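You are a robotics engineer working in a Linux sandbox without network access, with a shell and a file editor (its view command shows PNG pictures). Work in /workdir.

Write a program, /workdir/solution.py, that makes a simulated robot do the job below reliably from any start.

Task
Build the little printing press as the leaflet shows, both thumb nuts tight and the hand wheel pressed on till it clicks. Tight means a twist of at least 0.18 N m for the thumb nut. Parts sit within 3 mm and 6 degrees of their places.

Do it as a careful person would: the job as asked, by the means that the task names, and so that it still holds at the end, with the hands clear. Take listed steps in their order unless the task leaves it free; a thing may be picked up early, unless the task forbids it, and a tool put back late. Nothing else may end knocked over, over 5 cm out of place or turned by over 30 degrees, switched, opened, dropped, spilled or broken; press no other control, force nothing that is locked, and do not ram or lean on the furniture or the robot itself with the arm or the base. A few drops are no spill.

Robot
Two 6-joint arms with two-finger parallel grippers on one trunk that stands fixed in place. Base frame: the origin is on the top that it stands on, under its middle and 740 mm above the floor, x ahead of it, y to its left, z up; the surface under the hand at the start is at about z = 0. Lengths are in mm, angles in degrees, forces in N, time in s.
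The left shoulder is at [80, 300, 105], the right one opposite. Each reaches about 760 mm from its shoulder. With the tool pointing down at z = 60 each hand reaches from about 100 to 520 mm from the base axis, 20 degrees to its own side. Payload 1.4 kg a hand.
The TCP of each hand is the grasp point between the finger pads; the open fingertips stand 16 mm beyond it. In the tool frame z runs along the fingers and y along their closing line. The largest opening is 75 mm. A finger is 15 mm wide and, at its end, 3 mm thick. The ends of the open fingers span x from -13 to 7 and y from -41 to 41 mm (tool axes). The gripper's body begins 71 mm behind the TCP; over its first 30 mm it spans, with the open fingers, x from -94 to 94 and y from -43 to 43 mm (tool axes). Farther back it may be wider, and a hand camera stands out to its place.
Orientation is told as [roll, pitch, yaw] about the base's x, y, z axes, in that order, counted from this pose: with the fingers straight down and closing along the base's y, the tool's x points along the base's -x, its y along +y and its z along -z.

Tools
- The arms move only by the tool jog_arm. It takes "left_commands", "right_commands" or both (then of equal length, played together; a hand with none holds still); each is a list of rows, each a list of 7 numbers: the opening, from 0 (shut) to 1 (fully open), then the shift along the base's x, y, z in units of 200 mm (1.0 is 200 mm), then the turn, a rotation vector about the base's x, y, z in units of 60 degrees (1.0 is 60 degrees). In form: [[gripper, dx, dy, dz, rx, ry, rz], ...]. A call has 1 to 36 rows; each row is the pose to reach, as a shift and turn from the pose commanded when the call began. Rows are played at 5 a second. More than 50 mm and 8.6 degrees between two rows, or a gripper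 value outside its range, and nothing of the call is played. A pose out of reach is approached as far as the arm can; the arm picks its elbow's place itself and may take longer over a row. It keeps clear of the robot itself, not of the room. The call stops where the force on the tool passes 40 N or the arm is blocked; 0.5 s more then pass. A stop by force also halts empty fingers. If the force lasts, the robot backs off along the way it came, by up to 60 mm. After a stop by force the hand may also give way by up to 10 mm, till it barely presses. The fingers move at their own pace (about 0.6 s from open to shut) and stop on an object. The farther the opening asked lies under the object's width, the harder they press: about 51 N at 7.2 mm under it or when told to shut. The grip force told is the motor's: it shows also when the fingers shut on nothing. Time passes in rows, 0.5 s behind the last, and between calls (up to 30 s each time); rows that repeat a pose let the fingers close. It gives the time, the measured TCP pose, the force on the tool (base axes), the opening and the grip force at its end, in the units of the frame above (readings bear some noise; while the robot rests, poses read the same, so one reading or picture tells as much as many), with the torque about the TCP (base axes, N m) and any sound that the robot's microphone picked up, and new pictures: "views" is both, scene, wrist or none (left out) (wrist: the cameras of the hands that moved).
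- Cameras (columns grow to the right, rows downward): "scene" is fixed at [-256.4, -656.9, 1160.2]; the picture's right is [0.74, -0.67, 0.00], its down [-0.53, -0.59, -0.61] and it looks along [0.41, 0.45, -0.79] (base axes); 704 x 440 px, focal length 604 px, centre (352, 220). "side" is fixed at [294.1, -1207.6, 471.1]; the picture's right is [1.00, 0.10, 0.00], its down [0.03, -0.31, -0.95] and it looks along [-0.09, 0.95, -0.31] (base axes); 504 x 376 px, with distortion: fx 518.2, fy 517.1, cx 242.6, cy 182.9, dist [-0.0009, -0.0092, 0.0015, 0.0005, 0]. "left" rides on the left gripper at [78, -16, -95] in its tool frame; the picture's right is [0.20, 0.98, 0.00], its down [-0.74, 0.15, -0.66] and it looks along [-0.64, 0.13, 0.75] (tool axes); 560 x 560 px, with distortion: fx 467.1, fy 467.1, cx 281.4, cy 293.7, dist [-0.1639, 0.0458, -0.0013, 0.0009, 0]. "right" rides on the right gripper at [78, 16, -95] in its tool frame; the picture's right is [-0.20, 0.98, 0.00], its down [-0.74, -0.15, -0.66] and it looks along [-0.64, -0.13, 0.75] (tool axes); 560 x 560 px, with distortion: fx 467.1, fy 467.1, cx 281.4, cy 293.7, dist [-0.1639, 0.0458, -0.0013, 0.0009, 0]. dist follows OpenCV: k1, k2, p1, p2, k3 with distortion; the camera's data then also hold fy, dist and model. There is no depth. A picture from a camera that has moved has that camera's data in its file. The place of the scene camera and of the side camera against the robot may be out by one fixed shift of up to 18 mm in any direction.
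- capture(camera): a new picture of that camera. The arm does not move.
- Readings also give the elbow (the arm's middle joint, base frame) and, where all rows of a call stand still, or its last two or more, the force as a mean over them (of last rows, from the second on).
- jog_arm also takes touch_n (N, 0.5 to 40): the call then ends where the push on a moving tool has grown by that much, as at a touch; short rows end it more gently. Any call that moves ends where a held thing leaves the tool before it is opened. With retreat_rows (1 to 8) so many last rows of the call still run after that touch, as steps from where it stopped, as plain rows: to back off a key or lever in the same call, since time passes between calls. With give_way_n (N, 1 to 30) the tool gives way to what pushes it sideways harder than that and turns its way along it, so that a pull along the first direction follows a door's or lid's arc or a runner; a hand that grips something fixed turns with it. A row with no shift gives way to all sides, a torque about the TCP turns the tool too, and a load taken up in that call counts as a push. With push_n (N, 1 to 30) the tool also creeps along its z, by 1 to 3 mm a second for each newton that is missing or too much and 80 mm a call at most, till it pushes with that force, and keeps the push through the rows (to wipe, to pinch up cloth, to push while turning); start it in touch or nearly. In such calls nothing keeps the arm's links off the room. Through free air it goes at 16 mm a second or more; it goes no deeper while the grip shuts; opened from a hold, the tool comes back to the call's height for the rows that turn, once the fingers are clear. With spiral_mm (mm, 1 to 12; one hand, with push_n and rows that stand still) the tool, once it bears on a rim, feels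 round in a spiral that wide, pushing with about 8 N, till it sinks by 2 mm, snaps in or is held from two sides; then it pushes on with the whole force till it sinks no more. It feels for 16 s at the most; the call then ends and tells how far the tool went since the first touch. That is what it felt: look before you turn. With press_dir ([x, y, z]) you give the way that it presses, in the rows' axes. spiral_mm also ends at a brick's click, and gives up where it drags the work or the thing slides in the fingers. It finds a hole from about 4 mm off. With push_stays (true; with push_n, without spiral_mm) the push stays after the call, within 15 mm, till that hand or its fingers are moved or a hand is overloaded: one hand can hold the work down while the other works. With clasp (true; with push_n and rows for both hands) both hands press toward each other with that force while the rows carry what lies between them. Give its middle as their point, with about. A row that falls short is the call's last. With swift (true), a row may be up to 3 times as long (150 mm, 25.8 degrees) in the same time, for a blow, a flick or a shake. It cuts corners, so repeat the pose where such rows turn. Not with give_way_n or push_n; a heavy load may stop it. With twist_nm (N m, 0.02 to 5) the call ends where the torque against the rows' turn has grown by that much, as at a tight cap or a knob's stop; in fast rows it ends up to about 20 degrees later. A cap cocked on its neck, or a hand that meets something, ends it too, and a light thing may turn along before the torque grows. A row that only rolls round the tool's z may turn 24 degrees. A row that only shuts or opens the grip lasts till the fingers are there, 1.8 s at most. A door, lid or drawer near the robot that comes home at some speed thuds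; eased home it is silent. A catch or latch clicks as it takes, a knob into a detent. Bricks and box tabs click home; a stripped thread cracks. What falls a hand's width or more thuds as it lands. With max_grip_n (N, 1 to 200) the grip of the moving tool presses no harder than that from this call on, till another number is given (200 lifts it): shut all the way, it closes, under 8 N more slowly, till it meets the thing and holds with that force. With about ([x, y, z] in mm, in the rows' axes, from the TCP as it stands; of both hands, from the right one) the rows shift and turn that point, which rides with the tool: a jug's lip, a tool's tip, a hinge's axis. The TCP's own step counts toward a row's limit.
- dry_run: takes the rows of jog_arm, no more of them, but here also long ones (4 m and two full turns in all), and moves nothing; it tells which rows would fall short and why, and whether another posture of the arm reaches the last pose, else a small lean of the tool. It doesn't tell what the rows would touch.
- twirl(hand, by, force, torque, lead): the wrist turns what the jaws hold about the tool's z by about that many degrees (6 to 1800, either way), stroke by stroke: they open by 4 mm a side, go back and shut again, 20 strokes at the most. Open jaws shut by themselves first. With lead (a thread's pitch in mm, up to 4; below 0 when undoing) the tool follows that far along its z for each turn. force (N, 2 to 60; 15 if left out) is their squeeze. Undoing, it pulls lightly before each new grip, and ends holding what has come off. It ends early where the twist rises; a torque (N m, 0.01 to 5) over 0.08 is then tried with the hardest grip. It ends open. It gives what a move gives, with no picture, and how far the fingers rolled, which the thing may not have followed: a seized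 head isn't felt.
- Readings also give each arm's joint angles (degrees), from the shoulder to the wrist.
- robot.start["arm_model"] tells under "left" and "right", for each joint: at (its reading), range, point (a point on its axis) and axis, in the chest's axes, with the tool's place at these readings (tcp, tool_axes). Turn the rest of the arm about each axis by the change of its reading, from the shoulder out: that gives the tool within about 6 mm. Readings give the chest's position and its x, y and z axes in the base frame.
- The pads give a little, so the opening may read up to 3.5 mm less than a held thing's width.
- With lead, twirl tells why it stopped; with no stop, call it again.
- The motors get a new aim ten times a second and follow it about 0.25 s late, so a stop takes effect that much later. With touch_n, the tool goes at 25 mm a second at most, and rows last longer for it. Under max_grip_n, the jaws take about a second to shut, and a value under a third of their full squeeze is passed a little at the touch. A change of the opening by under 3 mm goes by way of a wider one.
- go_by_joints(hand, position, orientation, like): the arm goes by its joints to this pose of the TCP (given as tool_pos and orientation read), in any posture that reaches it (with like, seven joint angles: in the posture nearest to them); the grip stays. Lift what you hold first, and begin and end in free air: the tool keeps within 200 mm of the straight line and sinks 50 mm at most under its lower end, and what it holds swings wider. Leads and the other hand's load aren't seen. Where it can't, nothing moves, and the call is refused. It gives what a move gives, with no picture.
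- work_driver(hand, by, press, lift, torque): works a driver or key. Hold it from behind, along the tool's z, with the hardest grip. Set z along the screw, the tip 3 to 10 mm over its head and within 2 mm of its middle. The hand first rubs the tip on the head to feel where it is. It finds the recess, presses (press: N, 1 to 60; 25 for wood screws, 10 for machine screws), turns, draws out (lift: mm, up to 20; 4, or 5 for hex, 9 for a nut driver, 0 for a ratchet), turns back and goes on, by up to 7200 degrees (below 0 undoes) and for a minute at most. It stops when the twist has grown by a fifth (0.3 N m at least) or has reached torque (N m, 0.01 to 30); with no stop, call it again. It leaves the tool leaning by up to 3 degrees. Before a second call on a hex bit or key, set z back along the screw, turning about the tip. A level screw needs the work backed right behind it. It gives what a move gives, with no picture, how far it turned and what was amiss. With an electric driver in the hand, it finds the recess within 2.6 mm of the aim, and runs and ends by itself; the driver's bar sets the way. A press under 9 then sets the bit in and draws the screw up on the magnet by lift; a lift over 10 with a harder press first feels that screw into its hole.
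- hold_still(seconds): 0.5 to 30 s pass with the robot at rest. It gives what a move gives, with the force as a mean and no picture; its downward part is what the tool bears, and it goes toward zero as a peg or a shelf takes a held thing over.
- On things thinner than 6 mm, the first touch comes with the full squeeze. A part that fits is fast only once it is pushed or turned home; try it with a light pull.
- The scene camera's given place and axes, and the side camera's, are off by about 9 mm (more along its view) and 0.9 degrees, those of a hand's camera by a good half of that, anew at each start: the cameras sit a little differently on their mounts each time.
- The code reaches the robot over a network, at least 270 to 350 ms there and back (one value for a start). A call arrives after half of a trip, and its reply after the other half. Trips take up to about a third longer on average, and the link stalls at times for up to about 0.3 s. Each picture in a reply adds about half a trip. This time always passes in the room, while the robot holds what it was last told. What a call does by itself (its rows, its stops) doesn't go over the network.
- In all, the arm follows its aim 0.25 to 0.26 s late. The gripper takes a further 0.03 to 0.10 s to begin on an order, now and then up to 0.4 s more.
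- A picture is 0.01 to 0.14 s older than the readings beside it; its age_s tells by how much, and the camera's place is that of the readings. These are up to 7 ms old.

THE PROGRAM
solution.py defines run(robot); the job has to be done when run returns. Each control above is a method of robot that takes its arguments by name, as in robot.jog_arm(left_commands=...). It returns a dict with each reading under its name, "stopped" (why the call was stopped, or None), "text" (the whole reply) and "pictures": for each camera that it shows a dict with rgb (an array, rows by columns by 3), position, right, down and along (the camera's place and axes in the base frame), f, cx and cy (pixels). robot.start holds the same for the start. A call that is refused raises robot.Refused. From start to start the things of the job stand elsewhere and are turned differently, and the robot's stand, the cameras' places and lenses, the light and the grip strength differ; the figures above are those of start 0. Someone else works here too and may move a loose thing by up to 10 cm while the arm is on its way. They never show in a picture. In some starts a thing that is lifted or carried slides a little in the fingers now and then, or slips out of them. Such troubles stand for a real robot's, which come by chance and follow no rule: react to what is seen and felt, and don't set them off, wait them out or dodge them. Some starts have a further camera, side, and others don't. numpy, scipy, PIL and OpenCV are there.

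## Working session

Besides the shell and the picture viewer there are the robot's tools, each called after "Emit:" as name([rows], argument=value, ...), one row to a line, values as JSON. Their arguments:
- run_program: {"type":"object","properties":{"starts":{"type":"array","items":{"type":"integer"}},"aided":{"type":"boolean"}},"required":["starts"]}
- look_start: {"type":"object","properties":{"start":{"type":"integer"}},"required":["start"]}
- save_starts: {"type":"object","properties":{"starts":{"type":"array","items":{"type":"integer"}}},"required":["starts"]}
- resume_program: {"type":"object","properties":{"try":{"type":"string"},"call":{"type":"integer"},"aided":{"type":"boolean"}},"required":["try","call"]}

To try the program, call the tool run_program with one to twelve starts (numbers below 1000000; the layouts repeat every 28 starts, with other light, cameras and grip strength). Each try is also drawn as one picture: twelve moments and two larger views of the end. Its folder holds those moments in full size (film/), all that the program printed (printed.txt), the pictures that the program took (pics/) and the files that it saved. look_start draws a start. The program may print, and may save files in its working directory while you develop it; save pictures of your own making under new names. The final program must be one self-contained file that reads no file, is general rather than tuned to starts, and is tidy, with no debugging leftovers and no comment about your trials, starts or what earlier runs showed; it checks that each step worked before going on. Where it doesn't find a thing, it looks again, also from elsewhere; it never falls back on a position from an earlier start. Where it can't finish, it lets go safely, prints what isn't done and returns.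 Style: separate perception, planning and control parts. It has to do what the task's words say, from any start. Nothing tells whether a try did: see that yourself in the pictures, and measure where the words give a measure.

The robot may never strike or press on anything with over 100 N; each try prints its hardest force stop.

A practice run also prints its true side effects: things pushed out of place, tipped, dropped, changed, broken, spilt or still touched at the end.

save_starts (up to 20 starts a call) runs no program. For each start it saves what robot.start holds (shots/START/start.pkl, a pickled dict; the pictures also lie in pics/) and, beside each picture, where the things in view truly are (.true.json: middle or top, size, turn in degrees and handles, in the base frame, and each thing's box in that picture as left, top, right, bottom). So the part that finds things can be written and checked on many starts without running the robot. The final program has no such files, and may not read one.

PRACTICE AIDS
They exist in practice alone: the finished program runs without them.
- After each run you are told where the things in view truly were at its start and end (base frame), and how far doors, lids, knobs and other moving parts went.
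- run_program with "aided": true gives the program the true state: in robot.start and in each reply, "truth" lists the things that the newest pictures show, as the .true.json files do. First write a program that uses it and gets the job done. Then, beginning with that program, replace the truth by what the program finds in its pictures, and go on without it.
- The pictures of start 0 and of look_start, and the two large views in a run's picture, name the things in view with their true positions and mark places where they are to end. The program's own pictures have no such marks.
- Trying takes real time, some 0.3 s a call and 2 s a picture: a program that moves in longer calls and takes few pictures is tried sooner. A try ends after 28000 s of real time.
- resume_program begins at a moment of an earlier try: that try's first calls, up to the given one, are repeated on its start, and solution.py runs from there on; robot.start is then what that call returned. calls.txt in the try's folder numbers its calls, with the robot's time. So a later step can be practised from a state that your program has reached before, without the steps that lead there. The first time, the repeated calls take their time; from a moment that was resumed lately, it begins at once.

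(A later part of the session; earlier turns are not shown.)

```bash
cd /workdir; cat src/p90_builder.py; cat tmp/full.py tmp/dev.py
```

```text
# =============================================================================
# CONTROL: the steps of the leaflet
# =============================================================================

ATTEMPTS = 8
TOLERANCE = 3.0         # mm
MOST_TILT = 4.0         # degrees by which a part may be found turned in its seat


class Builder(Hands):

    def free_seats(self, thing):
        filled = [(t.kind, t.seat) for t in self.scene.built() if t is not thing]
        return [SeatTable(thing.kind, seat, filled) for seat in thing.kind.seats
                if not any(kind is thing.kind and np.array_equal(seat, taken) for kind, taken in filled)]

    def convey(self, thing, tables):
        """Takes a part, changing hands or grasps as needed, until it is held fit for a seat; with none, puts it aside."""
        next_arm, moved = None, [thing]
        for _ in range(12):
            if thing.seat is None and not any(arm.load for arm in self.arms):
                self.locate(thing, next_arm)
            transfer = Transfer(self.arms, self.scene, thing, tables, self.tried_grasps)
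            chain = transfer.plan()
            note("plan", chain and [describe(h) for h in chain])
            if chain is None:
                neighbours = [t for t in self.scene.neighbours(thing) if t not in moved]
                if transfer.holder or not (tables and neighbours):
                    break
                moved += neighbours[:1]
                self.convey(neighbours[0], [])
            elif not transfer.holder:
                self.take(thing, chain[0], transfer.approach(chain[0])[0])
            elif chain[0].table:
                return chain[0]
            else:
                self.leave(chain[0])
                if len(chain) == 1:
                    return None
                next_arm = chain[1].arm
        raise Setback(f"the hands find no way to move the {thing.kind.name}")

    def empty_hands(self, but=None):
        self.note_losses()
        for arm in self.arms:
            if arm.load and arm.load.thing is not but:
                self.convey(arm.load.thing, [])

    def clear_around_press(self):
        """Puts aside the parts that the growing press would shut in."""
        for thing in self.scene.neighbours(self.scene.frame):
            later = copy(self.scene)
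            later.fixtures = self.scene.fixtures + finished_press(self.scene)
            if thing.kind is not BED and not Transfer(self.arms, later, thing, []).taking():
                with suppress(Setback):
                    self.convey(thing, [])

    def sits(self, thing):
        """Looks whether a part is in its seat. One that is not to be seen there is sought elsewhere."""
        kind, fit = thing.kind, self.examine(thing, seated_pose)
        if fit is None:
            return True     # no camera can show it, so what was felt in fitting it has to do
        if fit.score < WELL_SEEN:
            self.scene.place(thing, self.seek(kind, thing.middle))
            thing.seat = None
            return False
        self.scene.place(thing, fit.pose)
        offset, angle = self.scene.misfit(thing)
        note("sits", offset, angle)
        return (np.abs(offset) < kind.leeway).all() and angle < MOST_TILT * (2 if kind.small or kind.slides else 1)

    def lies_true(self, thing, distance):
        offset, angle = self.scene.misfit(thing)
        return np.linalg.norm(offset[:2]) < distance and angle < 1.8 * distance

    def centre(self, thing):
        """Slides a part that lies loose in the press until it is seen well within the tolerance."""
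        for _ in range(4):
            if self.lies_true(thing, TOLERANCE / 2):
                return
            transfer = Transfer(self.arms, self.scene, thing, [], self.tried_grasps)
            handling = transfer.taking()
            note("centre", handling and describe(handling))
            if handling is None:
                return
            with suppress(Setback):
                self.slide_home(thing, handling, transfer.approach(handling)[0])
            self.look_over(thing, fitter=seated_pose)

    def review(self):
        """Sees to the parts that lie loose in the press, as later steps may have moved them."""
        for thing in sorted((t for t in self.scene.built() if t.kind.slides), key=lambda t: t.seat[2, 3]):
            self.look_over(thing, fitter=seated_pose)
            note("review", thing.kind.name, *self.scene.misfit(thing))
            self.centre(thing)

    def attempt(self, thing):
        if thing.seat is None or not self.sits(thing):
            fitting = Fitting(self, self.convey(thing, self.free_seats(thing)))
            fitting.carry_out()
            if not self.sits(thing):
                raise Setback(f"the {thing.kind.name} is not in its place")
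        if thing.kind.slides:
            self.centre(thing)
        if thing.kind is NUT:
            self.tighten(thing)
            if not self.sits(thing) or self.scene.misfit(thing)[0][2] > 1.5:
                raise Setback("the thumb nut is not down on the bridge")
        if thing.kind is WHEEL and not any(arm.clicked for arm in self.arms):
            raise Setback("the hand wheel has not clicked")

    def build_in(self, thing):
        """One part's step of the leaflet, tried anew after each setback."""
        for count in range(ATTEMPTS):
            try:
                self.empty_hands(but=thing)
                if count:
                    self.locate(self.scene.frame)
                return self.attempt(thing)
            except Setback as setback:
                print(f"Setback with the {thing.kind.name}: {setback}.")
        raise Setback(f"the {thing.kind.name} could not be built in")

    def build(self):
        """Goes through the leaflet's steps in their order, and ends with the hands empty and clear."""
        undone = STOCK[1:]
        try:
            self.take_stock()
            for kind in dict.fromkeys(undone):
                if kind is BED:
                    self.clear_around_press()
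                if kind is BRIDGE:
                    self.review()
                for thing in [t for t in self.scene.things if t.kind is kind]:
                    self.build_in(thing)
                    undone.remove(kind)
            self.review()
            undone = [t.kind for t in self.scene.built() if t.kind.slides and not self.lies_true(t, TOLERANCE)]
            if undone:
                raise Setback("not all parts lie in their places")
            print("The press is built.")
        except Setback as setback:
            print(f"Stopped, as {setback}. Not done: {', '.join(kind.name for kind in undone)}.")
        with suppress(Setback):
            self.empty_hands()
        for arm in self.arms:
            with suppress(Setback):
                self.park(arm)


def run(robot):
    Builder(robot).build()
"""Instrumented full run."""
from dev import *
import dev,resource
def frame_table(tr):
    T=truth_things(tr); f=[t for t in T if t.kind is FRAME]
    if not f: return 'no frame in truth'
    out=[]
    for t,raw in zip(T,[t for t in tr if t['name'] in NAMES]):
        if t.kind is FRAME: continue
        l=inverse(f[0].pose)@t.pose
        if t.kind is BLACK: l=l@shift(10)@shift(-10)
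        mid=apply(inverse(f[0].pose),raw['centre'])
        s=min(t.kind.seats,key=lambda s:np.linalg.norm(mid-apply(s,t.kind.middle))); d=mid-apply(s,t.kind.middle)
        yaw=0 if t.kind is NUT else wrap(heading(l),180)
        out.append('%s%s/%.0f/%s'%(t.kind.name[:5],d.round(1).tolist(),yaw,raw.get('tilt')) if np.linalg.norm(d)<40 else t.kind.name[:5]+':loose')
    return ' '.join(out).replace(', ',',')
def instrument():
    ts=Builder.take_stock
    def take_stock(b):
        if b.scene.things: return
        ts(b); R=dev.R; b.done=[]
        if R.truth:
            b.W=truth_to_world(b.arms[0].calibration,R.start); tr=pickle.load(open('/workdir/tmp/T.pkl','rb'))[int(os.getcwd().split('start')[-1])%28]
            say('STOCK',' '.join('%s%s'%(t.kind.name[:5],err(b,t,tr) if t.lying else 'MISSING') for t in b.scene.things))
        checkpoint(b,'stock')
    Builder.take_stock=take_stock
    bi=Builder.build_in
    def build_in(b,th):
        if th in b.done: return
        name=th.kind.name.split()[0]+str(sum(t.kind is th.kind for t in b.done)); say('BEGIN',name)
        bi(b,th); b.done.append(th)
        say('DONE',name,dev.R.truth and seat_err(b,th),'rss',resource.getrusage(0).ru_maxrss//1024); checkpoint(b,name)
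    Builder.build_in=build_in
    lk=Workplace.look
    def look(b,arm):
        if len(keep)>8: flush()
        p=lk(b,arm); p_last[0]=p.num; return p
    Workplace.look=look
    lib.note=lambda *a: say(' p%d'%p_last[0],*[round(x,2) if isinstance(x,float) else x.round(1) if isinstance(x,np.ndarray) else x for x in a])
p_last=[0]
def full(robot,resume=None):
    R=begin(robot); instrument()
    try:
        b=restore(*resume) if resume else Builder(R)
        b.build()
    except Exception: say('CRASH',traceback.format_exc())
    try:
        R.capture(camera='scene'); say('END',R.truth and frame_table(R.truth))
    except Exception: say('CRASH',traceback.format_exc())
    finish()
"""Development harness: recording proxy, checkpoints, truth seeding."""
import sys,pickle,time,copyreg,os,traceback; sys.path.insert(0,'/workdir/tmp')
import lib
from tru import *
KINDS={k.name:k for k in STOCK}
def get_kind(n): return KINDS[n]
copyreg.pickle(Kind,lambda k:(get_kind,(k.name,)))
SHAPES={k.name:k.shape for k in STOCK}; SHAPES.update(mast=MAST,palm=PALM,back=HAND_BACK,foot=ARM_FOOT)
for d,n in ((FINGERS,'f'),(FINGERTIPS,'t'),(FINGER_ROOTS,'r'),(ARM_LINKS,'l')):
    for k,v in d.items(): SHAPES[n+str(k)]=v
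SID={id(v):k for k,v in SHAPES.items()}
class Pk(pickle.Pickler):
    def persistent_id(s,o):
        if isinstance(o,Rec): return 'robot'
        if isinstance(o,Shape): return SID.get(id(o))
class Un(pickle.Unpickler):
    robot=None
    def persistent_load(s,k): return s.robot if k=='robot' else SHAPES[k]
def _ss(s,d):
    s.__dict__.update(d); s.middle=(s.low+s.high)/2; s.radius=float(np.linalg.norm(s.corners-s.middle,axis=1).max())
Shape.__setstate__=_ss
def dump(o,fn):
    with open(fn,'wb') as f: Pk(f).dump(o)
def undump(fn,robot=None):
    with open(fn,'rb') as f: u=Un(f); u.robot=robot; return u.load()
class Rec:
    def __init__(s,r): s.r=r; s.start=r.start; s.Refused=r.Refused; s.n=0; s.log=[]; s.truth=r.start.get('truth'); s.last=None
    def __getattr__(s,name):
        f=getattr(s.r,name)
        def call(**k):
            s.n+=1
            if time.time()-T0>LIMIT[0] and not (name=='capture' and k.get('camera')=='scene'): raise TimeoutError('dev limit')
            rep=f(**k); s.last=rep
            if 'truth' in rep: s.truth=rep['truth']
            s.log.append((s.n,name,k,{a:b for a,b in rep.items() if a!='pictures'}))
            return rep
        return call
T0=time.time(); LIMIT=[5000]
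def say(*a):
    with open('dev.txt','a') as f: print('[%d %.0f/%.0fs]'%(R.n if R else 0,time.process_time(),time.time()-T0),*a,file=f)
R=None; PICS=[]
def hook_pictures():
    place=Arm.place
    def place2(s,p):
        place(s,p)
        if not hasattr(p,'num'): p.num=len(PICS); p.hand=s.hand; p.call=R.n; p.truth=R.truth; PICS.append(None); keep.append(p)
    Arm.place=place2
keep=[]
def flush():
    os.makedirs('P',exist_ok=True)
    while keep:
        p=keep.pop(0); d=dict(p.__dict__); d['rgb']=cv2.imencode('.png',p.rgb)[1]; d['blocked']=cv2.imencode('.png',p.blocked.astype(np.uint8))[1]
        dump(d,'P/%03d.pkl'%p.num)
def folder(run,start=None):
    import glob
    return glob.glob('/workdir/runs/%03d_start%s'%(run,'*' if start is None else start))[0]
def getpic(run,n,start=None):
    d=undump(folder(run,start)+'/P/%03d.pkl'%n); p=Picture.__new__(Picture); p.__dict__.update(d)
    p.rgb=cv2.imdecode(d['rgb'],1); p.blocked=cv2.imdecode(d['blocked'],0)>0; return p
def begin(robot):
    global R
    R=Rec(robot); hook_pictures(); return R
def finish():
    flush(); pickle.dump(R.log,open('log.pkl','wb'))
def checkpoint(b,name):
    flush(); dump((b,R.n,len(PICS)),'ck_%s.pkl'%name); say('CK',name,'call',R.n)
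def restore(run,name):
    b,R.n,n=undump(folder(run,int(os.getcwd().split('start')[-1]))+'/ck_%s.pkl'%name,R); PICS.extend([None]*n); return b
def truth_to_world(cal,st):
    B=board_pose(st['truth'])@shift(15.3,0,0)
    t=read_pose(st,cal.hand); d=cal.tool(backward(cal.hand,t))[:3,3]-apply(inverse(B),t[:3,3])
    return shift(*np.round(d[:2]/50)*50)@inverse(B)
def err(b,thing,tr=None):
    """error of a thing against the newest truth (in the thing's true axes)"""
    ts=[t for t in truth_things(tr or R.truth,b.W) if t.kind is thing.kind]
    if not ts: return None
    t=min(ts,key=lambda t:np.linalg.norm(t.middle-thing.middle))
    return np.r_[thing.middle-t.middle,gap(thing.kind.nearest(thing.pose,t.pose),t.pose)[1]].round(1)
def seeded(b):
    b.W=truth_to_world(b.arms[0].calibration,R.start); n=int(os.getcwd().split('start')[-1])%28
    tr=pickle.load(open('/workdir/tmp/T.pkl','rb'))[n]; seed(b.scene,tr,b.W)
lib.note=lambda *a: say(' ',*[round(x,2) if isinstance(x,float) else x for x in a])
lib.describe=rel
lib.print=lambda *a: say('PRINT',*a)
def _sb(s,*a): say('  !!',*a)
Setback.__init__=_sb
def seat_err(b,th):
    f=[t for t in truth_things(R.truth) if t.kind is FRAME]; ts=[t for t in truth_things(R.truth) if t.kind is th.kind]
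    if not f or not ts: return None
    return min(((apply(inverse(f[0].pose),t.middle)-apply(th.seat,th.kind.middle)).round(1) for t in ts),key=np.linalg.norm)
def relocate(b,th):
    for _ in range(3):
        if b.locate(th): return True
        ts=[t for t in truth_things(R.truth,b.W) if t.kind is th.kind]
        say('reseed'); 
        if ts: th.pose=min(ts,key=lambda t:np.linalg.norm(t.middle-th.middle)).pose
    return False
```

```bash
cd /workdir; cat src/p55_finding.py src/p40_fitting.py
```

```text
# =============================================================================
# PERCEPTION: finding the board, the leaflet and the parts
# =============================================================================

BOARD_SIZE = np.array([540.0, 920.0])
LEAFLET_WIDTH = 420.0
LEAFLET = Shape([prism(1, [(-3, 0), (210, 0), (140, 270), (125, 270)], (-215, 215))], step=5000)
NAME_PLATE = np.array([(x, -66.0, z) for x in range(-24, 25, 4) for z in (4, 8)])
ORIENTATIONS = 8
FOUND, SURELY_FOUND = 0.4, 0.6


def agreed(pictures, image_of, points, share):
    """What the pictures show at some points: the value that this share of the free views stays under, or NaN."""
    layers = np.full((len(pictures),) + points.shape[:-1], np.nan, np.float32)
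    for layer, picture in zip(layers, pictures):
        pixels, offsets = picture.project(points), picture.pose[:3, 3] - points
        free = picture.sees(pixels) & (unit(offsets)[..., 2] > 0.4) & (np.linalg.norm(offsets, axis=-1) < 750)
        free[free] = ~picture.hides(points[free], 3.0)
        if free.any():
            layer[free] = sample(image_of(picture), pixels[free])
    rank = share * np.maximum(np.isfinite(layers).sum(0) - 1, 0)
    return np.take_along_axis(np.sort(layers, axis=0), rank.astype(int)[None], 0)[0]


def find_board_and_leaflet(pictures):
    """The board's lowest and highest corner and the leaflet's foot, from the steps in the ground's brightness."""
    step = 2.5
    points = ground_points((0, -620), (860, 900), step)
    light = agreed(pictures, lambda p: p.log.mean(2), points, 0.5)
    rises = [np.nan_to_num(np.clip(ndimage.gaussian_filter1d(light, 0.8, axis, order=1), -0.08, 0.08)) for axis in (0, 1)]
    edges = np.zeros(light.shape)
    for axis, (length, half) in enumerate(zip(BOARD_SIZE[::-1], BOARD_SIZE / 2)):
        along = ndimage.uniform_filter1d(rises[axis], int(length / step), 1 - axis, mode="constant")
        edges += sum(s * ndimage.shift(along, -s * half / step * np.eye(2)[axis], order=1) for s in BOTH)
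    i, j = np.unravel_index(np.argmax(edges), edges.shape)
    centre = points[i, j, :2]
    foot = ndimage.uniform_filter1d(rises[0], int(LEAFLET_WIDTH / step), 1)
    foot[(np.abs(points[..., :2] - centre) > BOARD_SIZE / 2 - 40).any(-1)] = 0
    near = np.argmax(foot.max(1))
    return np.array([centre - BOARD_SIZE / 2, centre + BOARD_SIZE / 2]), points[near, np.argmax(foot[near])]


def find_side_wall(pictures, base, board):
    """How far to the left of an arm's base frame the table is free: up to the dark seam at the wall's foot."""
    step, edge = 4.0, apply(inverse(base), [[x, board[1, 1], 0] for x in board[:, 0]])[:, 1].max()
    points = apply(base, ground_points((150, edge + 20), (600, edge + 300), step)) * (1, 1, 0)
    rises = np.ma.masked_invalid(np.diff(agreed(pictures, lambda p: p.log.mean(2), points, 0.5)))
    seam = ndimage.gaussian_filter1d(np.ma.median(rises, 0).filled(0), 1.5, order=1)
    return edge + 20 + step * np.argmax(seam) * (seam.max() > 0.02)


def find_strips(pictures, board):
    """Points of the bare wooden strips on the board; specks of paint are too short to count."""
    step = 2.5
    points = ground_points(board[0] + 10, board[1] - 10, step)
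    warm = agreed(pictures, lambda p: (p.log - p.grey) @ (1, 0, -1), points, 0.5) > 0.3
    _, labels, stats, _ = cv2.connectedComponentsWithStats(np.uint8(warm))
    return points[warm & (stats[labels, 2:4].max(-1) * step > 18), :2]


def board_grey(pictures, board):
    points = ground_points(*board, 20).reshape(-1, 3)
    return np.median(np.vstack([sample(p.log, p.project(points[shown(p, points) > 0.3])) for p in pictures]), 0)


def paint_shares(picture, paint, pixels=...):
    """How much each pixel looks like a paint, from 0 to 1."""
    red, green, blue = np.moveaxis(np.log(picture.smooth[pixels] + 10) - picture.grey.astype(np.float32), -1, 0)
    red, blue, light = red - green, blue - green, (red + green + blue) / 3
    hues = dict(teal=ramp(-red, 0.1, 0.22), red=ramp(red, 0.4, 0.55), yellow=ramp(-blue, 0.42, 0.6))
    if paint in hues:
        return hues[paint]
    dark = ramp(-light, 0.22, 0.42)
    return (1 - np.max(list(hues.values()), 0)) * (dark if paint == "black" else 1 - dark)


def paint_match(kind, t, pictures):
    """The share of a placed part's main paint that the pictures bear out."""
    shares = [paint_shares(p, kind.colour, (p.silhouette(kind.shape, t, kind.colour) > 0) & ~p.blocked) for p in pictures]
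    return float(sum(s.sum() for s in shares) / (sum(len(s) for s in shares) + 1))


def gradients(picture):
    """The three entries of each pixel's structure tensor; a change of colour counts more than one of brightness."""
    layers = cv2.split(cv2.transform(picture.smooth, np.array([[1 / 3] * 3, [1.2, -1.2, 0], [0.7, 0.7, -1.4]])))
    level = 8 * (cv2.blur(layers[0], (9, 9)) + 20)
    u, v = (np.array([cv2.Sobel(layer, -1, *order) / level for layer in layers]) for order in ((1, 0), (0, 1)))
    return (u * u).sum(0), (u * v).sum(0), (v * v).sum(0)


def clutter(picture):
    """How much each pixel's surroundings hold unexplained edges of more than one direction, from 0 to 1."""
    uu, uv, vv = gradients(picture)
    v, u = np.mgrid[2:picture.height:5, 2:picture.width:5]
    known = picture.hides(picture.on_level(np.c_[u.ravel(), v.ravel()], BOARD_TOP), 3.0).reshape(u.shape)
    free = cv2.resize(np.float32(~known), uu.shape[::-1]) * ~picture.blocked
    limit = free * ramp(np.sqrt(uu + vv), 0.016, 0.045) / (uu + vv + 1e-9)
    uu, uv, vv = (cv2.GaussianBlur(g * limit, (0, 0), 10) for g in (uu, uv, vv))
    return ramp((uu + vv) / 2 - np.hypot((uu - vv) / 2, uv), 0, 0.12)


@lru_cache(maxsize=16)
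def oriented_edges(picture, reach):
    """For each pixel and direction: how clear an edge of that direction lies within so many pixels."""
    uu, uv, vv = gradients(picture)
    strength = np.maximum(np.sqrt(uu + vv) - 0.008, 0)
    worth = strength / (strength + 0.015) / (np.hypot(uu - vv, 2 * uv) + 1e-9)
    disc = cv2.getStructuringElement(cv2.MORPH_ELLIPSE, (2 * reach - 1,) * 2)
    layers = []
    for twice in np.arange(ORIENTATIONS) * 2 * np.pi / ORIENTATIONS:
        agreeing = np.maximum((uu - vv) * float(np.cos(twice)) + 2 * uv * float(np.sin(twice)), 0) * worth
        layers.append(cv2.GaussianBlur(cv2.dilate(agreeing, disc), (0, 0), 0.6 * reach))
    layers = np.dstack(layers)
    return (120 * (layers - 0.6 * layers.mean(2, keepdims=True))).astype(np.int8)


def best_views(pictures, points, count):
    """The pictures that show some points best, from different sides."""
    worth = np.array([shown(p, points).mean() for p in pictures])
    sides, chosen = unit([p.pose[:3, 3] - points.mean(0) for p in pictures]), []
    while len(chosen) < count and worth.max() > 0.03:
        k = int(np.argmax(worth))
        chosen.append(pictures[k])
        worth *= 1 - 0.6 * np.exp((sides @ sides[k] - 1) / 0.06)
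        worth[k] = 0
    return chosen


def resting_poses(kind, scene, centre, effort):
    """The poses at a point in which a part can lie: with effort 0 the usual way up, with 2 leaning on anything."""
    tilts = [np.eye(4)]
    if effort == 2:
        tilts = [turn(apply(turn(Z, a), X), 22 if kind.small else 7) for a in range(0, 360, 72)]
    elif kind.small and abs(scene.inside_board(centre)) < kind.radius:
        inward = [scene.inside_board(centre + axis) - scene.inside_board(centre - axis) for axis in (X, Y, Z)]
        tilts += [turn(np.cross(inward, Z) + 1e-6, a) for a in (20, 40)]
    poses, seen = [], np.zeros((1, 4, 4))
    for up, yaw in itertools.product(kind.ups if effort else kind.ups[:1], range(0, 360, 15 if kind.small else 6)):
        level = turn(Z, yaw) @ kind.standing(up)
        if np.abs(seen - level).max((1, 2)).min() > 0.05:
            seen = np.vstack([seen, level @ kind.symmetries])
            poses += [tilt @ level for tilt in tilts]
    return [pose(centre - [*apply(t, kind.middle)[:2], apply(t, kind.shape.corners)[:, 2].min()]) @ t for t in poses]


def outline_scores(shape, t, shifts, picture, tolerance):
    """How well a picture bears out a shape's contour after each of some shifts, and the weight of that."""
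    line = outline(shape, t, picture, creases=False)
    if len(line.points) < 8:
        return 0.0, 0.0
    picks = slice(0, None, len(line.points) // 60 + 1)
    reach = max(1, round(tolerance * picture.focal[0] / np.linalg.norm(picture.pose[:3, 3] - line.points.mean(0))))
    directions = np.round(np.arctan2(*line.normal[picks].T[::-1]) / np.pi * ORIENTATIONS).astype(int) % ORIENTATIONS
    pixels = picture.project(line.points[picks] + shifts[:, None])
    u, v = np.moveaxis(np.clip(pixels.round().astype(int), 0, [picture.width - 1, picture.height - 1]), -1, 0)
    return oriented_edges(picture, reach)[v, u, directions].mean(1) / 120, np.sqrt(len(line.points))


def spot(kind, scene, centre, pictures, effort, without=()):
    """The pose of a part near a point that the pictures bear out best."""
    step, radius = (2.0, 12) if kind.small else (4.0, 28)
    centre = np.r_[centre[:2], scene.ground(centre)]
    views = best_views(pictures, centre + np.c_[circle(0.6 * kind.radius, sides=6), np.full(6, 12)], 5)
    across = np.arange(-radius, radius + 0.1, step)
    shifts, guesses = np.array(list(itertools.product(across, across, [0] if kind.small else [0, 8]))), []
    for t in resting_poses(kind, scene, centre, effort):
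        scores = [outline_scores(kind.shape, t, shifts, p, 0.7 * step) for p in views[:3]]
        total = sum(score * weight for score, weight in scores) / (sum(weight for _, weight in scores) + 2)
        if np.ndim(total):
            guesses.append((total.max(), pose(shifts[np.argmax(total)]) @ t))
    others, best = Obstacles(scene.obstacles(without)), Fit(pose(centre))
    prior, reaches = belief((7, 7, 5, 8, 8, 10)), (6, 4, 3, 2) if kind.small else (16, 10, 6, 3, 2)
    for _, t in sorted(guesses, key=lambda guess: -guess[0])[:3 + 3 * effort]:
        fit = fit_shape(kind.shape, t, views, prior, reaches)
        if fit.score > best.score and others.from_points(apply(fit.pose, kind.shape.skin), 1) > -4:
            best = fit
    if best.score > FOUND:
        rivals = [fit_shape(kind.shape, best.pose @ t, views, prior, reaches) for t in kind.lookalikes]
        best = max([best] + rivals, key=lambda fit: fit.score)
    best.score *= ramp(paint_match(kind, best.pose, views), 0.2, 0.5)
    return best


def settle_pose(thing, scene, pictures):
    """The best fit of a lying thing to close pictures, whichever way it may be turned."""
    kind = thing.kind
    fit = fit_around(kind.shape, thing.pose, pictures, belief((6, 6, 2.5, 5, 5, 10)))
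    if kind is not FRAME:
        fit.score *= ramp(paint_match(kind, fit.pose, pictures), 0.2, 0.5)
    for effort, enough in ((1, 1.0 if kind.small or kind.lookalikes else SURELY_FOUND), (2, SURELY_FOUND)):
        if fit.score < enough:
            rival = spot(kind, scene, thing.middle, pictures, effort, [thing])
            fit = rival if rival.score > fit.score + 0.01 else fit
    return fit


def frame_fit(scene, pictures):
    return fit_around(FRAME.shape, scene.frame.pose, pictures, belief((1, 1, 0.5, 0.15, 0.15, 0.5)), 0.45)


def seated_pose(thing, scene, pictures):
    """The best fit of a thing in its seat or on the way there. The pictures are placed by the frame first."""
    fit = frame_fit(scene, pictures)
    if fit.score > FOUND:
        scene.place(scene.frame, fit.pose)
    kind, frame = thing.kind, scene.frame.pose
    for picture in pictures:
        picture.pose = frame @ inverse(frame_fit(scene, [picture]).pose) @ picture.pose
    best, prior = Fit(thing.pose), belief((3, 3, 3, 3, 3, 3))
    for height in np.arange(0, kind.entry + 3, 5):
        if best.score < SURELY_FOUND or height < kind.leeway[2]:
            fit = fit_around(kind.shape, frame @ pose(height * kind.way_out) @ thing.seat, pictures, prior, 0.5 * (height == 0))
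            fit.score *= ramp(paint_match(kind, fit.pose, pictures), 0.1, 0.3)
            best = fit if fit.score > best.score + 0.02 else best
    return best


def name_plate_evidence(frame, pictures):
    """Above 0 if the pictures show the name plate where this pose of the frame has it, below 0 if not."""
    evidence = 0.0
    for picture, (sign, t) in itertools.product(pictures, ((1, frame), (-1, frame @ turn(Z, 180)))):
        points, toward_eye = apply(t, NAME_PLATE), picture.pose[:3, 3] - apply(t, NAME_PLATE[0])
        pixels = picture.project(points)
        free = picture.sees(pixels) & ~picture.hides(points, 2.0, (FRAME.shape, frame))
        if free.sum() > 8 and -toward_eye @ t[:3, 1] / (toward_eye @ toward_eye) * picture.focal[0] > 0.45:
            yellow, teal = (sample(paint_shares(picture, paint), pixels[free]).mean() for paint in ("yellow", "teal"))
            evidence += sign * (yellow - teal)
    return evidence


def likely_places(kind, pictures, area, count):
    """The places in an area where the pictures show most of a part's paint, or of edges if it is pale."""
    step, pale = 4.0, kind.colour in ("steel", "white")
    points = ground_points(area[0] - kind.marks, area[1] + kind.marks, step, BOARD_TOP + 10)
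    cue = agreed(pictures, lambda p: clutter(p) if pale else paint_shares(p, kind.colour), points, 0.35)
    cue = cv2.GaussianBlur(np.nan_to_num(cue), (0, 0), 0.45 * (kind.radius - kind.marks) / step)
    if kind.marks:
        ends = [ndimage.shift(cue, end, order=0) for end in circle(kind.marks / step, sides=72)]
        cue = np.minimum(ends[:36], ends[36:]).max(0)
    places = []
    while len(places) < count and cue.max() > 0.04:
        places.append(points[np.unravel_index(np.argmax(cue), cue.shape)])
        cue[np.linalg.norm(points - places[-1], axis=-1) < (22 if kind.small else 45)] = 0
    return places


def choose(candidates, wanted, least):
    """The best of some scored things that are wanted and lie apart."""
    chosen, wanted = [], list(wanted)
    for score, thing in sorted(candidates, key=lambda candidate: -candidate[0]):
        apart = all(np.linalg.norm(thing.middle - other.middle) > 18 for other in chosen)
        if score > least and thing.kind in wanted and apart:
            wanted.remove(thing.kind)
            chosen.append(thing)
    return chosen


def find_parts(wanted, scene, pictures, area):
    """Adds to the scene those of the wanted parts that the pictures show in an area, and returns them."""
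    found = []
    for kinds in SEARCH_ORDER:
        missing, candidates = [kind for kind in wanted if kind in kinds], []
        scene.cast_on(pictures)
        places = likely_places(kinds[0], pictures, area, 6 + 2 * len(missing)) if missing else []
        for effort, place in itertools.product(range(3), places):
            sure = choose(candidates, missing, SURELY_FOUND)
            if len(sure) < len(missing) and all(np.linalg.norm(t.middle - place) > t.kind.radius for t in sure):
                fits = [(kind, spot(kind, scene, place, pictures, effort)) for kind in kinds]
                candidates += [(fit.score, Thing(kind, fit.pose)) for kind, fit in fits]
                note("spot", place, effort, [(kind.name, round(fit.score, 2)) for kind, fit in fits])
        things = choose(candidates, missing, FOUND)
        scene.things += things
        found += things
    return found
# =============================================================================
# PERCEPTION: fitting solid models to the edges in pictures
# =============================================================================

@dataclass
class Outline:
    """The points of a model's edges that a picture should show."""
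    points: np.ndarray
    pixels: np.ndarray
    normal: np.ndarray
    slopes: np.ndarray
    contour: np.ndarray


def outline(shape, t, picture, creases=True):
    """The visible edge points of a shape at pose t, and how its shift and turn move them across the edge."""
    eye = apply(inverse(t), picture.pose[:3, 3])
    view = unit(eye - shape.points)
    f1, f2, along = ((view * v).sum(1) for v in (shape.n1, shape.n2, shape.tangent))
    facing = (f1 * f2 < 0) | (shape.crease & creases & (np.minimum(f1, f2) > 0))
    chosen = np.flatnonzero(facing & (np.abs(along) < 0.97))
    points, tangent, n1, n2 = shape.points[chosen], shape.tangent[chosen], shape.n1[chosen], shape.n2[chosen]
    view, contour = view[chosen], (f1 * f2 < 0)[chosen]
    across = unit(np.cross(tangent, view))
    across *= np.where((across * (n1 + n2)).sum(1) < 0, -1.0, 1.0)[:, None]
    rounded = np.where(contour[:, None], across, unit(n1 + n2)) - (n1 + n2) / (1 + (n1 * n2).sum(1))[:, None]
    world = apply(t, points + shape.bevel[chosen, None] * rounded)
    across, tangent = across @ t[:3, :3].T, tangent @ t[:3, :3].T
    pixels, ahead, aside = picture.project(np.stack([world, world + 0.1 * tangent, world + 0.1 * across]))
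    normal = unit((ahead - pixels) @ [[0, 1], [-1, 0]])
    scale = ((aside - pixels) * normal).sum(1) * 10
    normal, scale = normal * np.sign(scale)[:, None], np.abs(scale)
    keep = np.flatnonzero(picture.frames(pixels, 4))
    keep = keep[~shape.hides(eye, points[keep], -0.15)]
    keep = keep[~picture.hides(world[keep], but=(shape, t))]
    slopes = np.c_[across, np.cross(world - t[:3, 3], across)] * scale[:, None]
    return Outline(world[keep], pixels[keep], normal[keep], slopes[keep], contour[keep])


def edge_peaks(picture, line, reach):
    """The three clearest edges across each outline point: their offsets (pixels) and strengths (0 to 1)."""
    step = 0.5 if reach < 5 else 1.0
    offsets = np.arange(-reach - 1.5 * step, reach + 2 * step, step)
    across = line.pixels[:, None] + offsets[:, None] * line.normal[:, None]
    along = (line.normal @ [[0, 1], [-1, 0]])[:, None]
    profile = sum(sample(picture.smooth, across + d * along) for d in (-1.5, 0, 1.5)) / 3
    change = np.diff(profile, axis=1) / step
    grey = change.mean(2, keepdims=True)
    level = profile.mean((1, 2))[:, None] + 20
    strength = np.sqrt(grey[..., 0] ** 2 + 3 * ((change - grey) ** 2).sum(2)) / level
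    before, here, after = strength[:, :-2], strength[:, 1:-1], strength[:, 2:]
    place = (offsets[1:-2] + step / 2) + step * (after - before) / np.maximum(2 * (2 * here - before - after), 1e-9)
    clear = np.where((here > before) & (here >= after), np.maximum(here - 0.008, 0), 0)
    best = np.argsort(-clear, axis=1)[:, :3]
    clear = np.take_along_axis(clear, best, 1)
    worth = clear / (clear + 0.015) * np.sqrt(clear / (clear[:, :1] + 1e-9))
    return np.where(clear > 0, np.take_along_axis(place, best, 1), 0.0), worth


@dataclass
class Fit:
    """A fitted pose, the share of its outline that the pictures bear out, and its information."""
    pose: np.ndarray
    score: float = 0.0
    support: int = 0
    information: np.ndarray = None

    def doubt(self):
        """Standard deviations of the shift (mm) and the turn (degrees)."""
        return np.sqrt(np.diag(np.linalg.inv(self.information))) / RADIANS


def belief(spread, frame=np.eye(4)):
    """The information of standard deviations (mm, degrees) along and about the axes of a frame."""
    axes = np.kron(np.eye(2), frame[:3, :3])
    return axes @ np.diag((np.asarray(spread, float) * RADIANS) ** -2.0) @ axes.T


def fit_shape(shape, guess, pictures, prior, reaches=(10, 6, 3, 2), expected=None):
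    """Fits a shape's pose to the pictures; the prior is about the expected pose, else about the guess."""
    expected = guess if expected is None else expected
    t, result = guess, Fit(guess, information=prior)
    for reach in reaches:
        lines = [(p, outline(shape, t, p)) for p in pictures]
        lines = [(p, line) for p, line in lines if len(line.points) > 3]
        if not lines:
            return Fit(t, information=prior)
        offsets, worth = (np.vstack(a) for a in zip(*[edge_peaks(p, line, reach) for p, line in lines]))
        slopes = np.vstack([line.slopes for _, line in lines])
        trust = np.concatenate([np.where(line.contour, 1.0, 0.4) for _, line in lines])
        density = min(1.0, 150 * len(lines) / len(slopes))
        step, pull = np.zeros(6), prior @ difference(t, expected)
        for width in reach * np.array([0.8, 0.6, 0.45, 0.35, 0.3]):
            miss = offsets - (slopes @ step)[:, None]
            chance = worth * np.exp(-0.5 * (miss / width) ** 2)
            chance *= (trust / (chance.sum(1) + 0.25))[:, None] * density / (0.3 + width) ** 2
            information = (slopes.T * chance.sum(1)) @ slopes + prior
            step = np.linalg.solve(information, slopes.T @ (chance * offsets).sum(1) + pull)
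        t = displaced(t, step)
        borne = (worth * np.exp(-0.5 * ((offsets - (slopes @ step)[:, None]) / 0.9) ** 2)).max(1)
        result = Fit(t, float(borne @ trust / trust.sum()), len(slopes), information)
    return result


def fit_around(shape, expected, pictures, prior, enough=0.62):
    """Fits from the expected pose and, unless that is borne out well, from starts spread around it."""
    best = fit_shape(shape, expected, pictures, prior)
    if best.score < enough:
        units = RADIANS * np.repeat([1, 2.5], 3)
        values, axes = np.linalg.eigh(np.linalg.inv(prior) / np.outer(units, units))
        for k, times in itertools.product((-1, -2, -3), (1.3, -1.3)):
            step = times * np.sqrt(values[k]) * axes[:, k] * units
            fit = fit_shape(shape, displaced(expected, step), pictures, prior, (14, 8, 4, 2), expected)
            best = fit if fit.score > best.score + 0.02 else best
    return best
```

```bash
cd /workdir; cat tmp/t1.py tmp/t7.py tmp/mock1.py tmp/tru.py; cat build.py
```

```text
from tru import *
from multiprocessing import Pool
V='-v' in sys.argv
def one(n):
    arms,sc=fake(n); out='%2d rL%d '%(n,np.linalg.norm((sc.frame.pose[:3,3]-arm_base('left'))[:2])); t0=time.time(); det=[]
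    for kind in (BRASS,STEEL,BED,PAD,BLACK,WHITE,BRIDGE,NUT,WHEEL):
        things=[t for t in sc.things if t.kind is kind]
        while len(things)<len(kind.seats): things.append(Thing(kind,shift(200,-130,6))); sc.things.append(things[-1])
        for th in things:
            filled=[(t.kind,t.seat) for t in sc.built()]
            tbs=[SeatTable(kind,s,filled) for s in kind.seats if not any(k is kind and s is z for k,z in filled)]
            tr=Transfer(arms,sc,th,tbs); pl=tr.plan(); seat=tbs[0].seat
            if pl is None: out+=' %s:NONE'%kind.name[:3].upper()
            else:
                tb=pl[-1].table; seat=tb.seat
                h,c=tb.release(inverse(sc.frame.pose)@pl[-1].tool,pl[-1].grasp.width)
                out+=' %s:%s%d/%d/%.0f%s'%(kind.name[:3],''.join(x.arm.hand[0].upper() if x.grasp.skew else x.arm.hand[0] for x in pl[::2]),angle_between(pl[-1].tool[:3,2],-Z),h,c,'*'*(pl[-1].grasp.cost>2.4)) if len(pl)>2 or pl[-1].grasp.cost>2.4 or V or kind in (STEEL,BLACK,WHITE) else ''
                if kind is NUT:
                    st=plan_strokes([Room(a,sc,[th],a.other.parking) for a in arms],sc.frame.pose@seat); out+=' (%s)'%(st and '%s%d/%d'%(st.arm.hand[0],st.angle,angle_between(st.tool[:3,2],-Z)))
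            th.pose=sc.frame.pose@seat; th.seat=seat
        if kind in (PAD,WHITE,WHEEL):
            hs=[Transfer(arms,sc,t,[]).taking() for t in sc.built() if t.kind.slides]
            out+=' <%s>'%','.join('%s%d'%(h.arm.hand[0],angle_between(h.tool[:3,2],-Z)) if h else 'NO' for h in hs)
    return out+' %ds'%(time.time()-t0)
if __name__=='__main__':
    with Pool(2) as p:
        for o in p.imap(one,[int(a) for a in sys.argv[1:] if a[0]!='-'] or range(28)): print(o,flush=True)
from tru import *
from collections import Counter
def why(tr,row):
    h=tr.handling(row); room=tr.rooms[h.arm]; arm=h.arm
    opening,c=tr.approach(h)
    if c<1.5: return 'approach'
    out=[]
    for tool in (shifted(h.tool,2.5*Z),h.tool@shift(z=-BACK_OFF)):
        q=within_reach(arm,tool); L=arm.calibration.links(q); pcs=hand_pieces(L[-1]@pose(TCP_OFFSET),opening); balls=np.vstack([apply(L[k],ARM_BALLS[k]) for k in ARM_BALLS])
        d=dict(joint=joint_margin(q),upper=room.things.from_points(apply(L[1],UPPER_ARM_BALLS),70)-40,balls=room.obstacles.from_points(balls,70)-40,hand=room.obstacles.from_pieces(pcs),other=min(room.other_arm.from_pieces(pcs,60),room.other_arm.from_points(balls,100)-40)-25,self=Obstacles([(ARM_LINKS[1],L[1])]).from_pieces(pcs))
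        out.append(min(d.items(),key=lambda kv:kv[1]))
    return out
for n,kind in ((3,BRASS),(16,NUT),(17,WHITE),(18,WHITE),(26,NUT)):
    arms,sc=fake(n)
    for k in (BRASS,STEEL,BED,PAD,BLACK,WHITE,BRIDGE,NUT,WHEEL):
        if k is kind: break
        for th,s in zip([t for t in sc.things if t.kind is k],k.seats): th.pose=sc.frame.pose@s; th.seat=s
    print('==',n,'frame',sc.frame.pose[:2,3],round(heading(sc.frame.pose)))
    filled=[(t.kind,t.seat) for t in sc.built()]
    for th in [t for t in sc.things if t.kind is kind]:
        tr=Transfer(arms,sc,th,[]); h=tr.taking(); print(' thing',th.middle,h and rel(h))
        if not h:
            tr=Transfer(arms,sc,th,[]); res=[]
            for row in range(len(tr.rows['hold'])):
                w=why(tr,row); res.append((tr.handling(row).arm.hand,w if isinstance(w,str) else (w[0][0],w[1][0]),-99 if isinstance(w,str) else round(min(w[0][1]-.5,w[1][1]-3),1),rel(tr.handling(row))))
            print('  ',Counter(r[:2] for r in res))
            for r in sorted(res,key=lambda r:-r[2])[:3]: print('    ',r)
    for s in kind.seats:
        tr=Transfer(arms,sc,th,[SeatTable(kind,s,filled)]); rows=list(tr.tables)
        ok=[r for r in rows[:1500] if np.isfinite(tr.extra_cost(r))]
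        print(' seat',apply(sc.frame.pose,s[:3,3]),len(rows),Counter(tr.handling(r).arm.hand for r in ok),[rel(tr.handling(r)) for r in ok[:2]])
"""Offline smoke test of the whole build with faked fits. usage: mock1.py layout"""
from mock import *
import full
class Mock0(Mock):
    def __init__(s,n):
        s.n=n; s.st=pickle.load(open(f'/workdir/shots/{n%28}/start.pkl','rb')); s.truth=pickle.load(open('/workdir/tmp/T.pkl','rb'))[n%28]; s.start=dict(s.st,truth=s.truth)
        s.p={h:forward(h,np.radians([20*SIDES[h],-35,105,70,0,0])) for h in SIDES}; s.o={h:75 for h in SIDES}
m=Mock0(int(sys.argv[1])); d=f'/tmp/mock_start{m.n}'; os.makedirs(d,exist_ok=True); os.chdir(d); open('dev.txt','w')
Calibration.sight=lambda *a:None
lib.fit_shape=lambda shape,guess,pictures,prior,*a,**k: Fit(guess,.8,100,prior)
lib.settle_pose=lambda th,*a: Fit(th.pose,.8,100); lib.paint_match=lambda *a:1.0
def ts(b):
    arms,b.scene=fake(m.n%28)
    for a,f in zip(b.arms,arms): a.calibration=f.calibration; a.q=a.rest=a.sent=a.parking
Workplace.take_stock=ts
so=Arm.set_opening
def set_opening(s,o):
    so(s,o)
    if o==0: s.opening=m.o[s.hand]=sys._getframe(1).f_locals['grasp'].width if 'grasp' in sys._getframe(1).f_locals else s.load.grasp.width if s.load else 25
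Arm.set_opening=set_opening
jog=m.jog_arm; cnt=[0]
def jog2(**k):
    o=dict(m.o); jog(**k)
    for h in SIDES:
        if m.o[h]==0: m.o[h]=o[h]
    r=m.reply()
    if 'twist_nm' in k:
        cnt[0]+=1
        if cnt[0]%8>4: r['stopped']='torque'
    if sys._getframe(4).f_code.co_name=='press_on': r['heard']='snap'
    return r
m.jog_arm=jog2
Fitting.enter=lambda s:(s.tap(np.zeros(3),s.kind.close_fit),np.zeros(3))[1]
dev.flush=lambda:keep.clear(); full.flush=dev.flush
full.full(m); os.system("grep -E 'DONE|!!|CRASH|PRINT|Error|File' dev.txt | cut -c1-200")
import sys,pickle,time; sys.path.insert(0,'/workdir/tmp')
from lib import *
np.set_printoptions(precision=2,suppress=True,linewidth=200)
NAMES={'press frame':FRAME,'brass lower bearing':BRASS,'white upper bearing':WHITE,'steel roller':STEEL,'black rubber roller':BLACK,'press bed':BED,'red felt pad':PAD,'teal top bridge':BRIDGE,'thumb nut':NUT,'red hand wheel':WHEEL}
OFF={FRAME:shift(z=-67),BRASS:shift(z=-11.6),WHITE:shift(z=-20),NUT:shift(z=-8),STEEL:turn(Z,90),BLACK:turn(Z,90)@shift(-10),BRIDGE:shift(z=-4),PAD:shift(z=-2),BED:shift(z=-11),WHEEL:turn(Z,-90)@shift(-12.5)}
def truth_things(tr,W=np.eye(4)):
    return [Thing(NAMES[t['name']],W@shift(*t['centre'])@turn(Z,t['yaw'])@OFF[NAMES[t['name']]]) for t in tr if t['name'] in NAMES]
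def board_pose(tr):
    b=[t for t in tr if t['name']=='grey work board'][0]; return shift(*b['centre'][:2],0)@turn(Z,b['yaw']+90)
def seed(scene,tr,W):
    scene.things=truth_things(tr,W); B=W@board_pose(tr); c=B[:2,3]
    scene.board=np.array([c-(270,460),c+(270,460)])
    scene.fixtures=[(MAST,W),(LEAFLET,B@shift(66,0,6))]
    scene.rests=[(t.kind,t.pose) for t in scene.things if t.kind in (STEEL,BLACK,PAD,BRIDGE,WHEEL,BED)]
    scene.wood=np.array([apply(B,(x,y,0))[:2] for x in (-102,22) for y in range(325,400,4)])
    wall=max(645,apply(board_pose(tr),[(-270,460,0),(270,460,0)])[:,1].max()+72); right=min([scene.board[0,1]-95]+[t.middle[1]-120 for t in scene.things])
    scene.bounds=[(block((-10,400),1200,(0,900)),shift(scene.board[1,0])),(block(900,(-15,400),(0,900)),W@shift(y=wall)),(block((130,900),(-600,0),(0,130)),shift(y=right))]
class FakeRobot:
    def __init__(s,n): s.start=pickle.load(open(f'/workdir/shots/{n}/start.pkl','rb'))
def fake(n):
    r=FakeRobot(n); arms=[Arm(r,h) for h in SIDES]; arms[0].other,arms[1].other=arms[1],arms[0]
    tr=pickle.load(open('/workdir/tmp/T.pkl','rb'))[n]; B=board_pose(tr); W=turn(Z,-heading(B))
    for a in arms:
        foot=arm_base(a.hand); a.calibration.values[:2]=(apply(W,foot)-foot)[:2]; a.calibration.values[5]=-heading(B); a.q=a.rest=a.parking
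    sc=Scene(); seed(sc,tr,W); return arms,sc
def rel(h):
    t=h.tool; return f"{h.arm.hand[0]} tcp{t[:3,3].round()} lean{angle_between(t[:3,2],-Z):.0f} w{h.grasp.width} q{np.degrees(h.arm.calibration.joints(t)).round()} g{h.grasp.tool[:3,3].round()}"
import glob,sys
parts=[open(f).read().strip('\n') for f in sorted(glob.glob('/workdir/src/p*.py'))]
txt='\n\n\n'.join(parts)+'\n'
open('/workdir/tmp/lib.py','w').write(txt)
if len(sys.argv)>1: open('/workdir/solution.py','w').write(txt)
```

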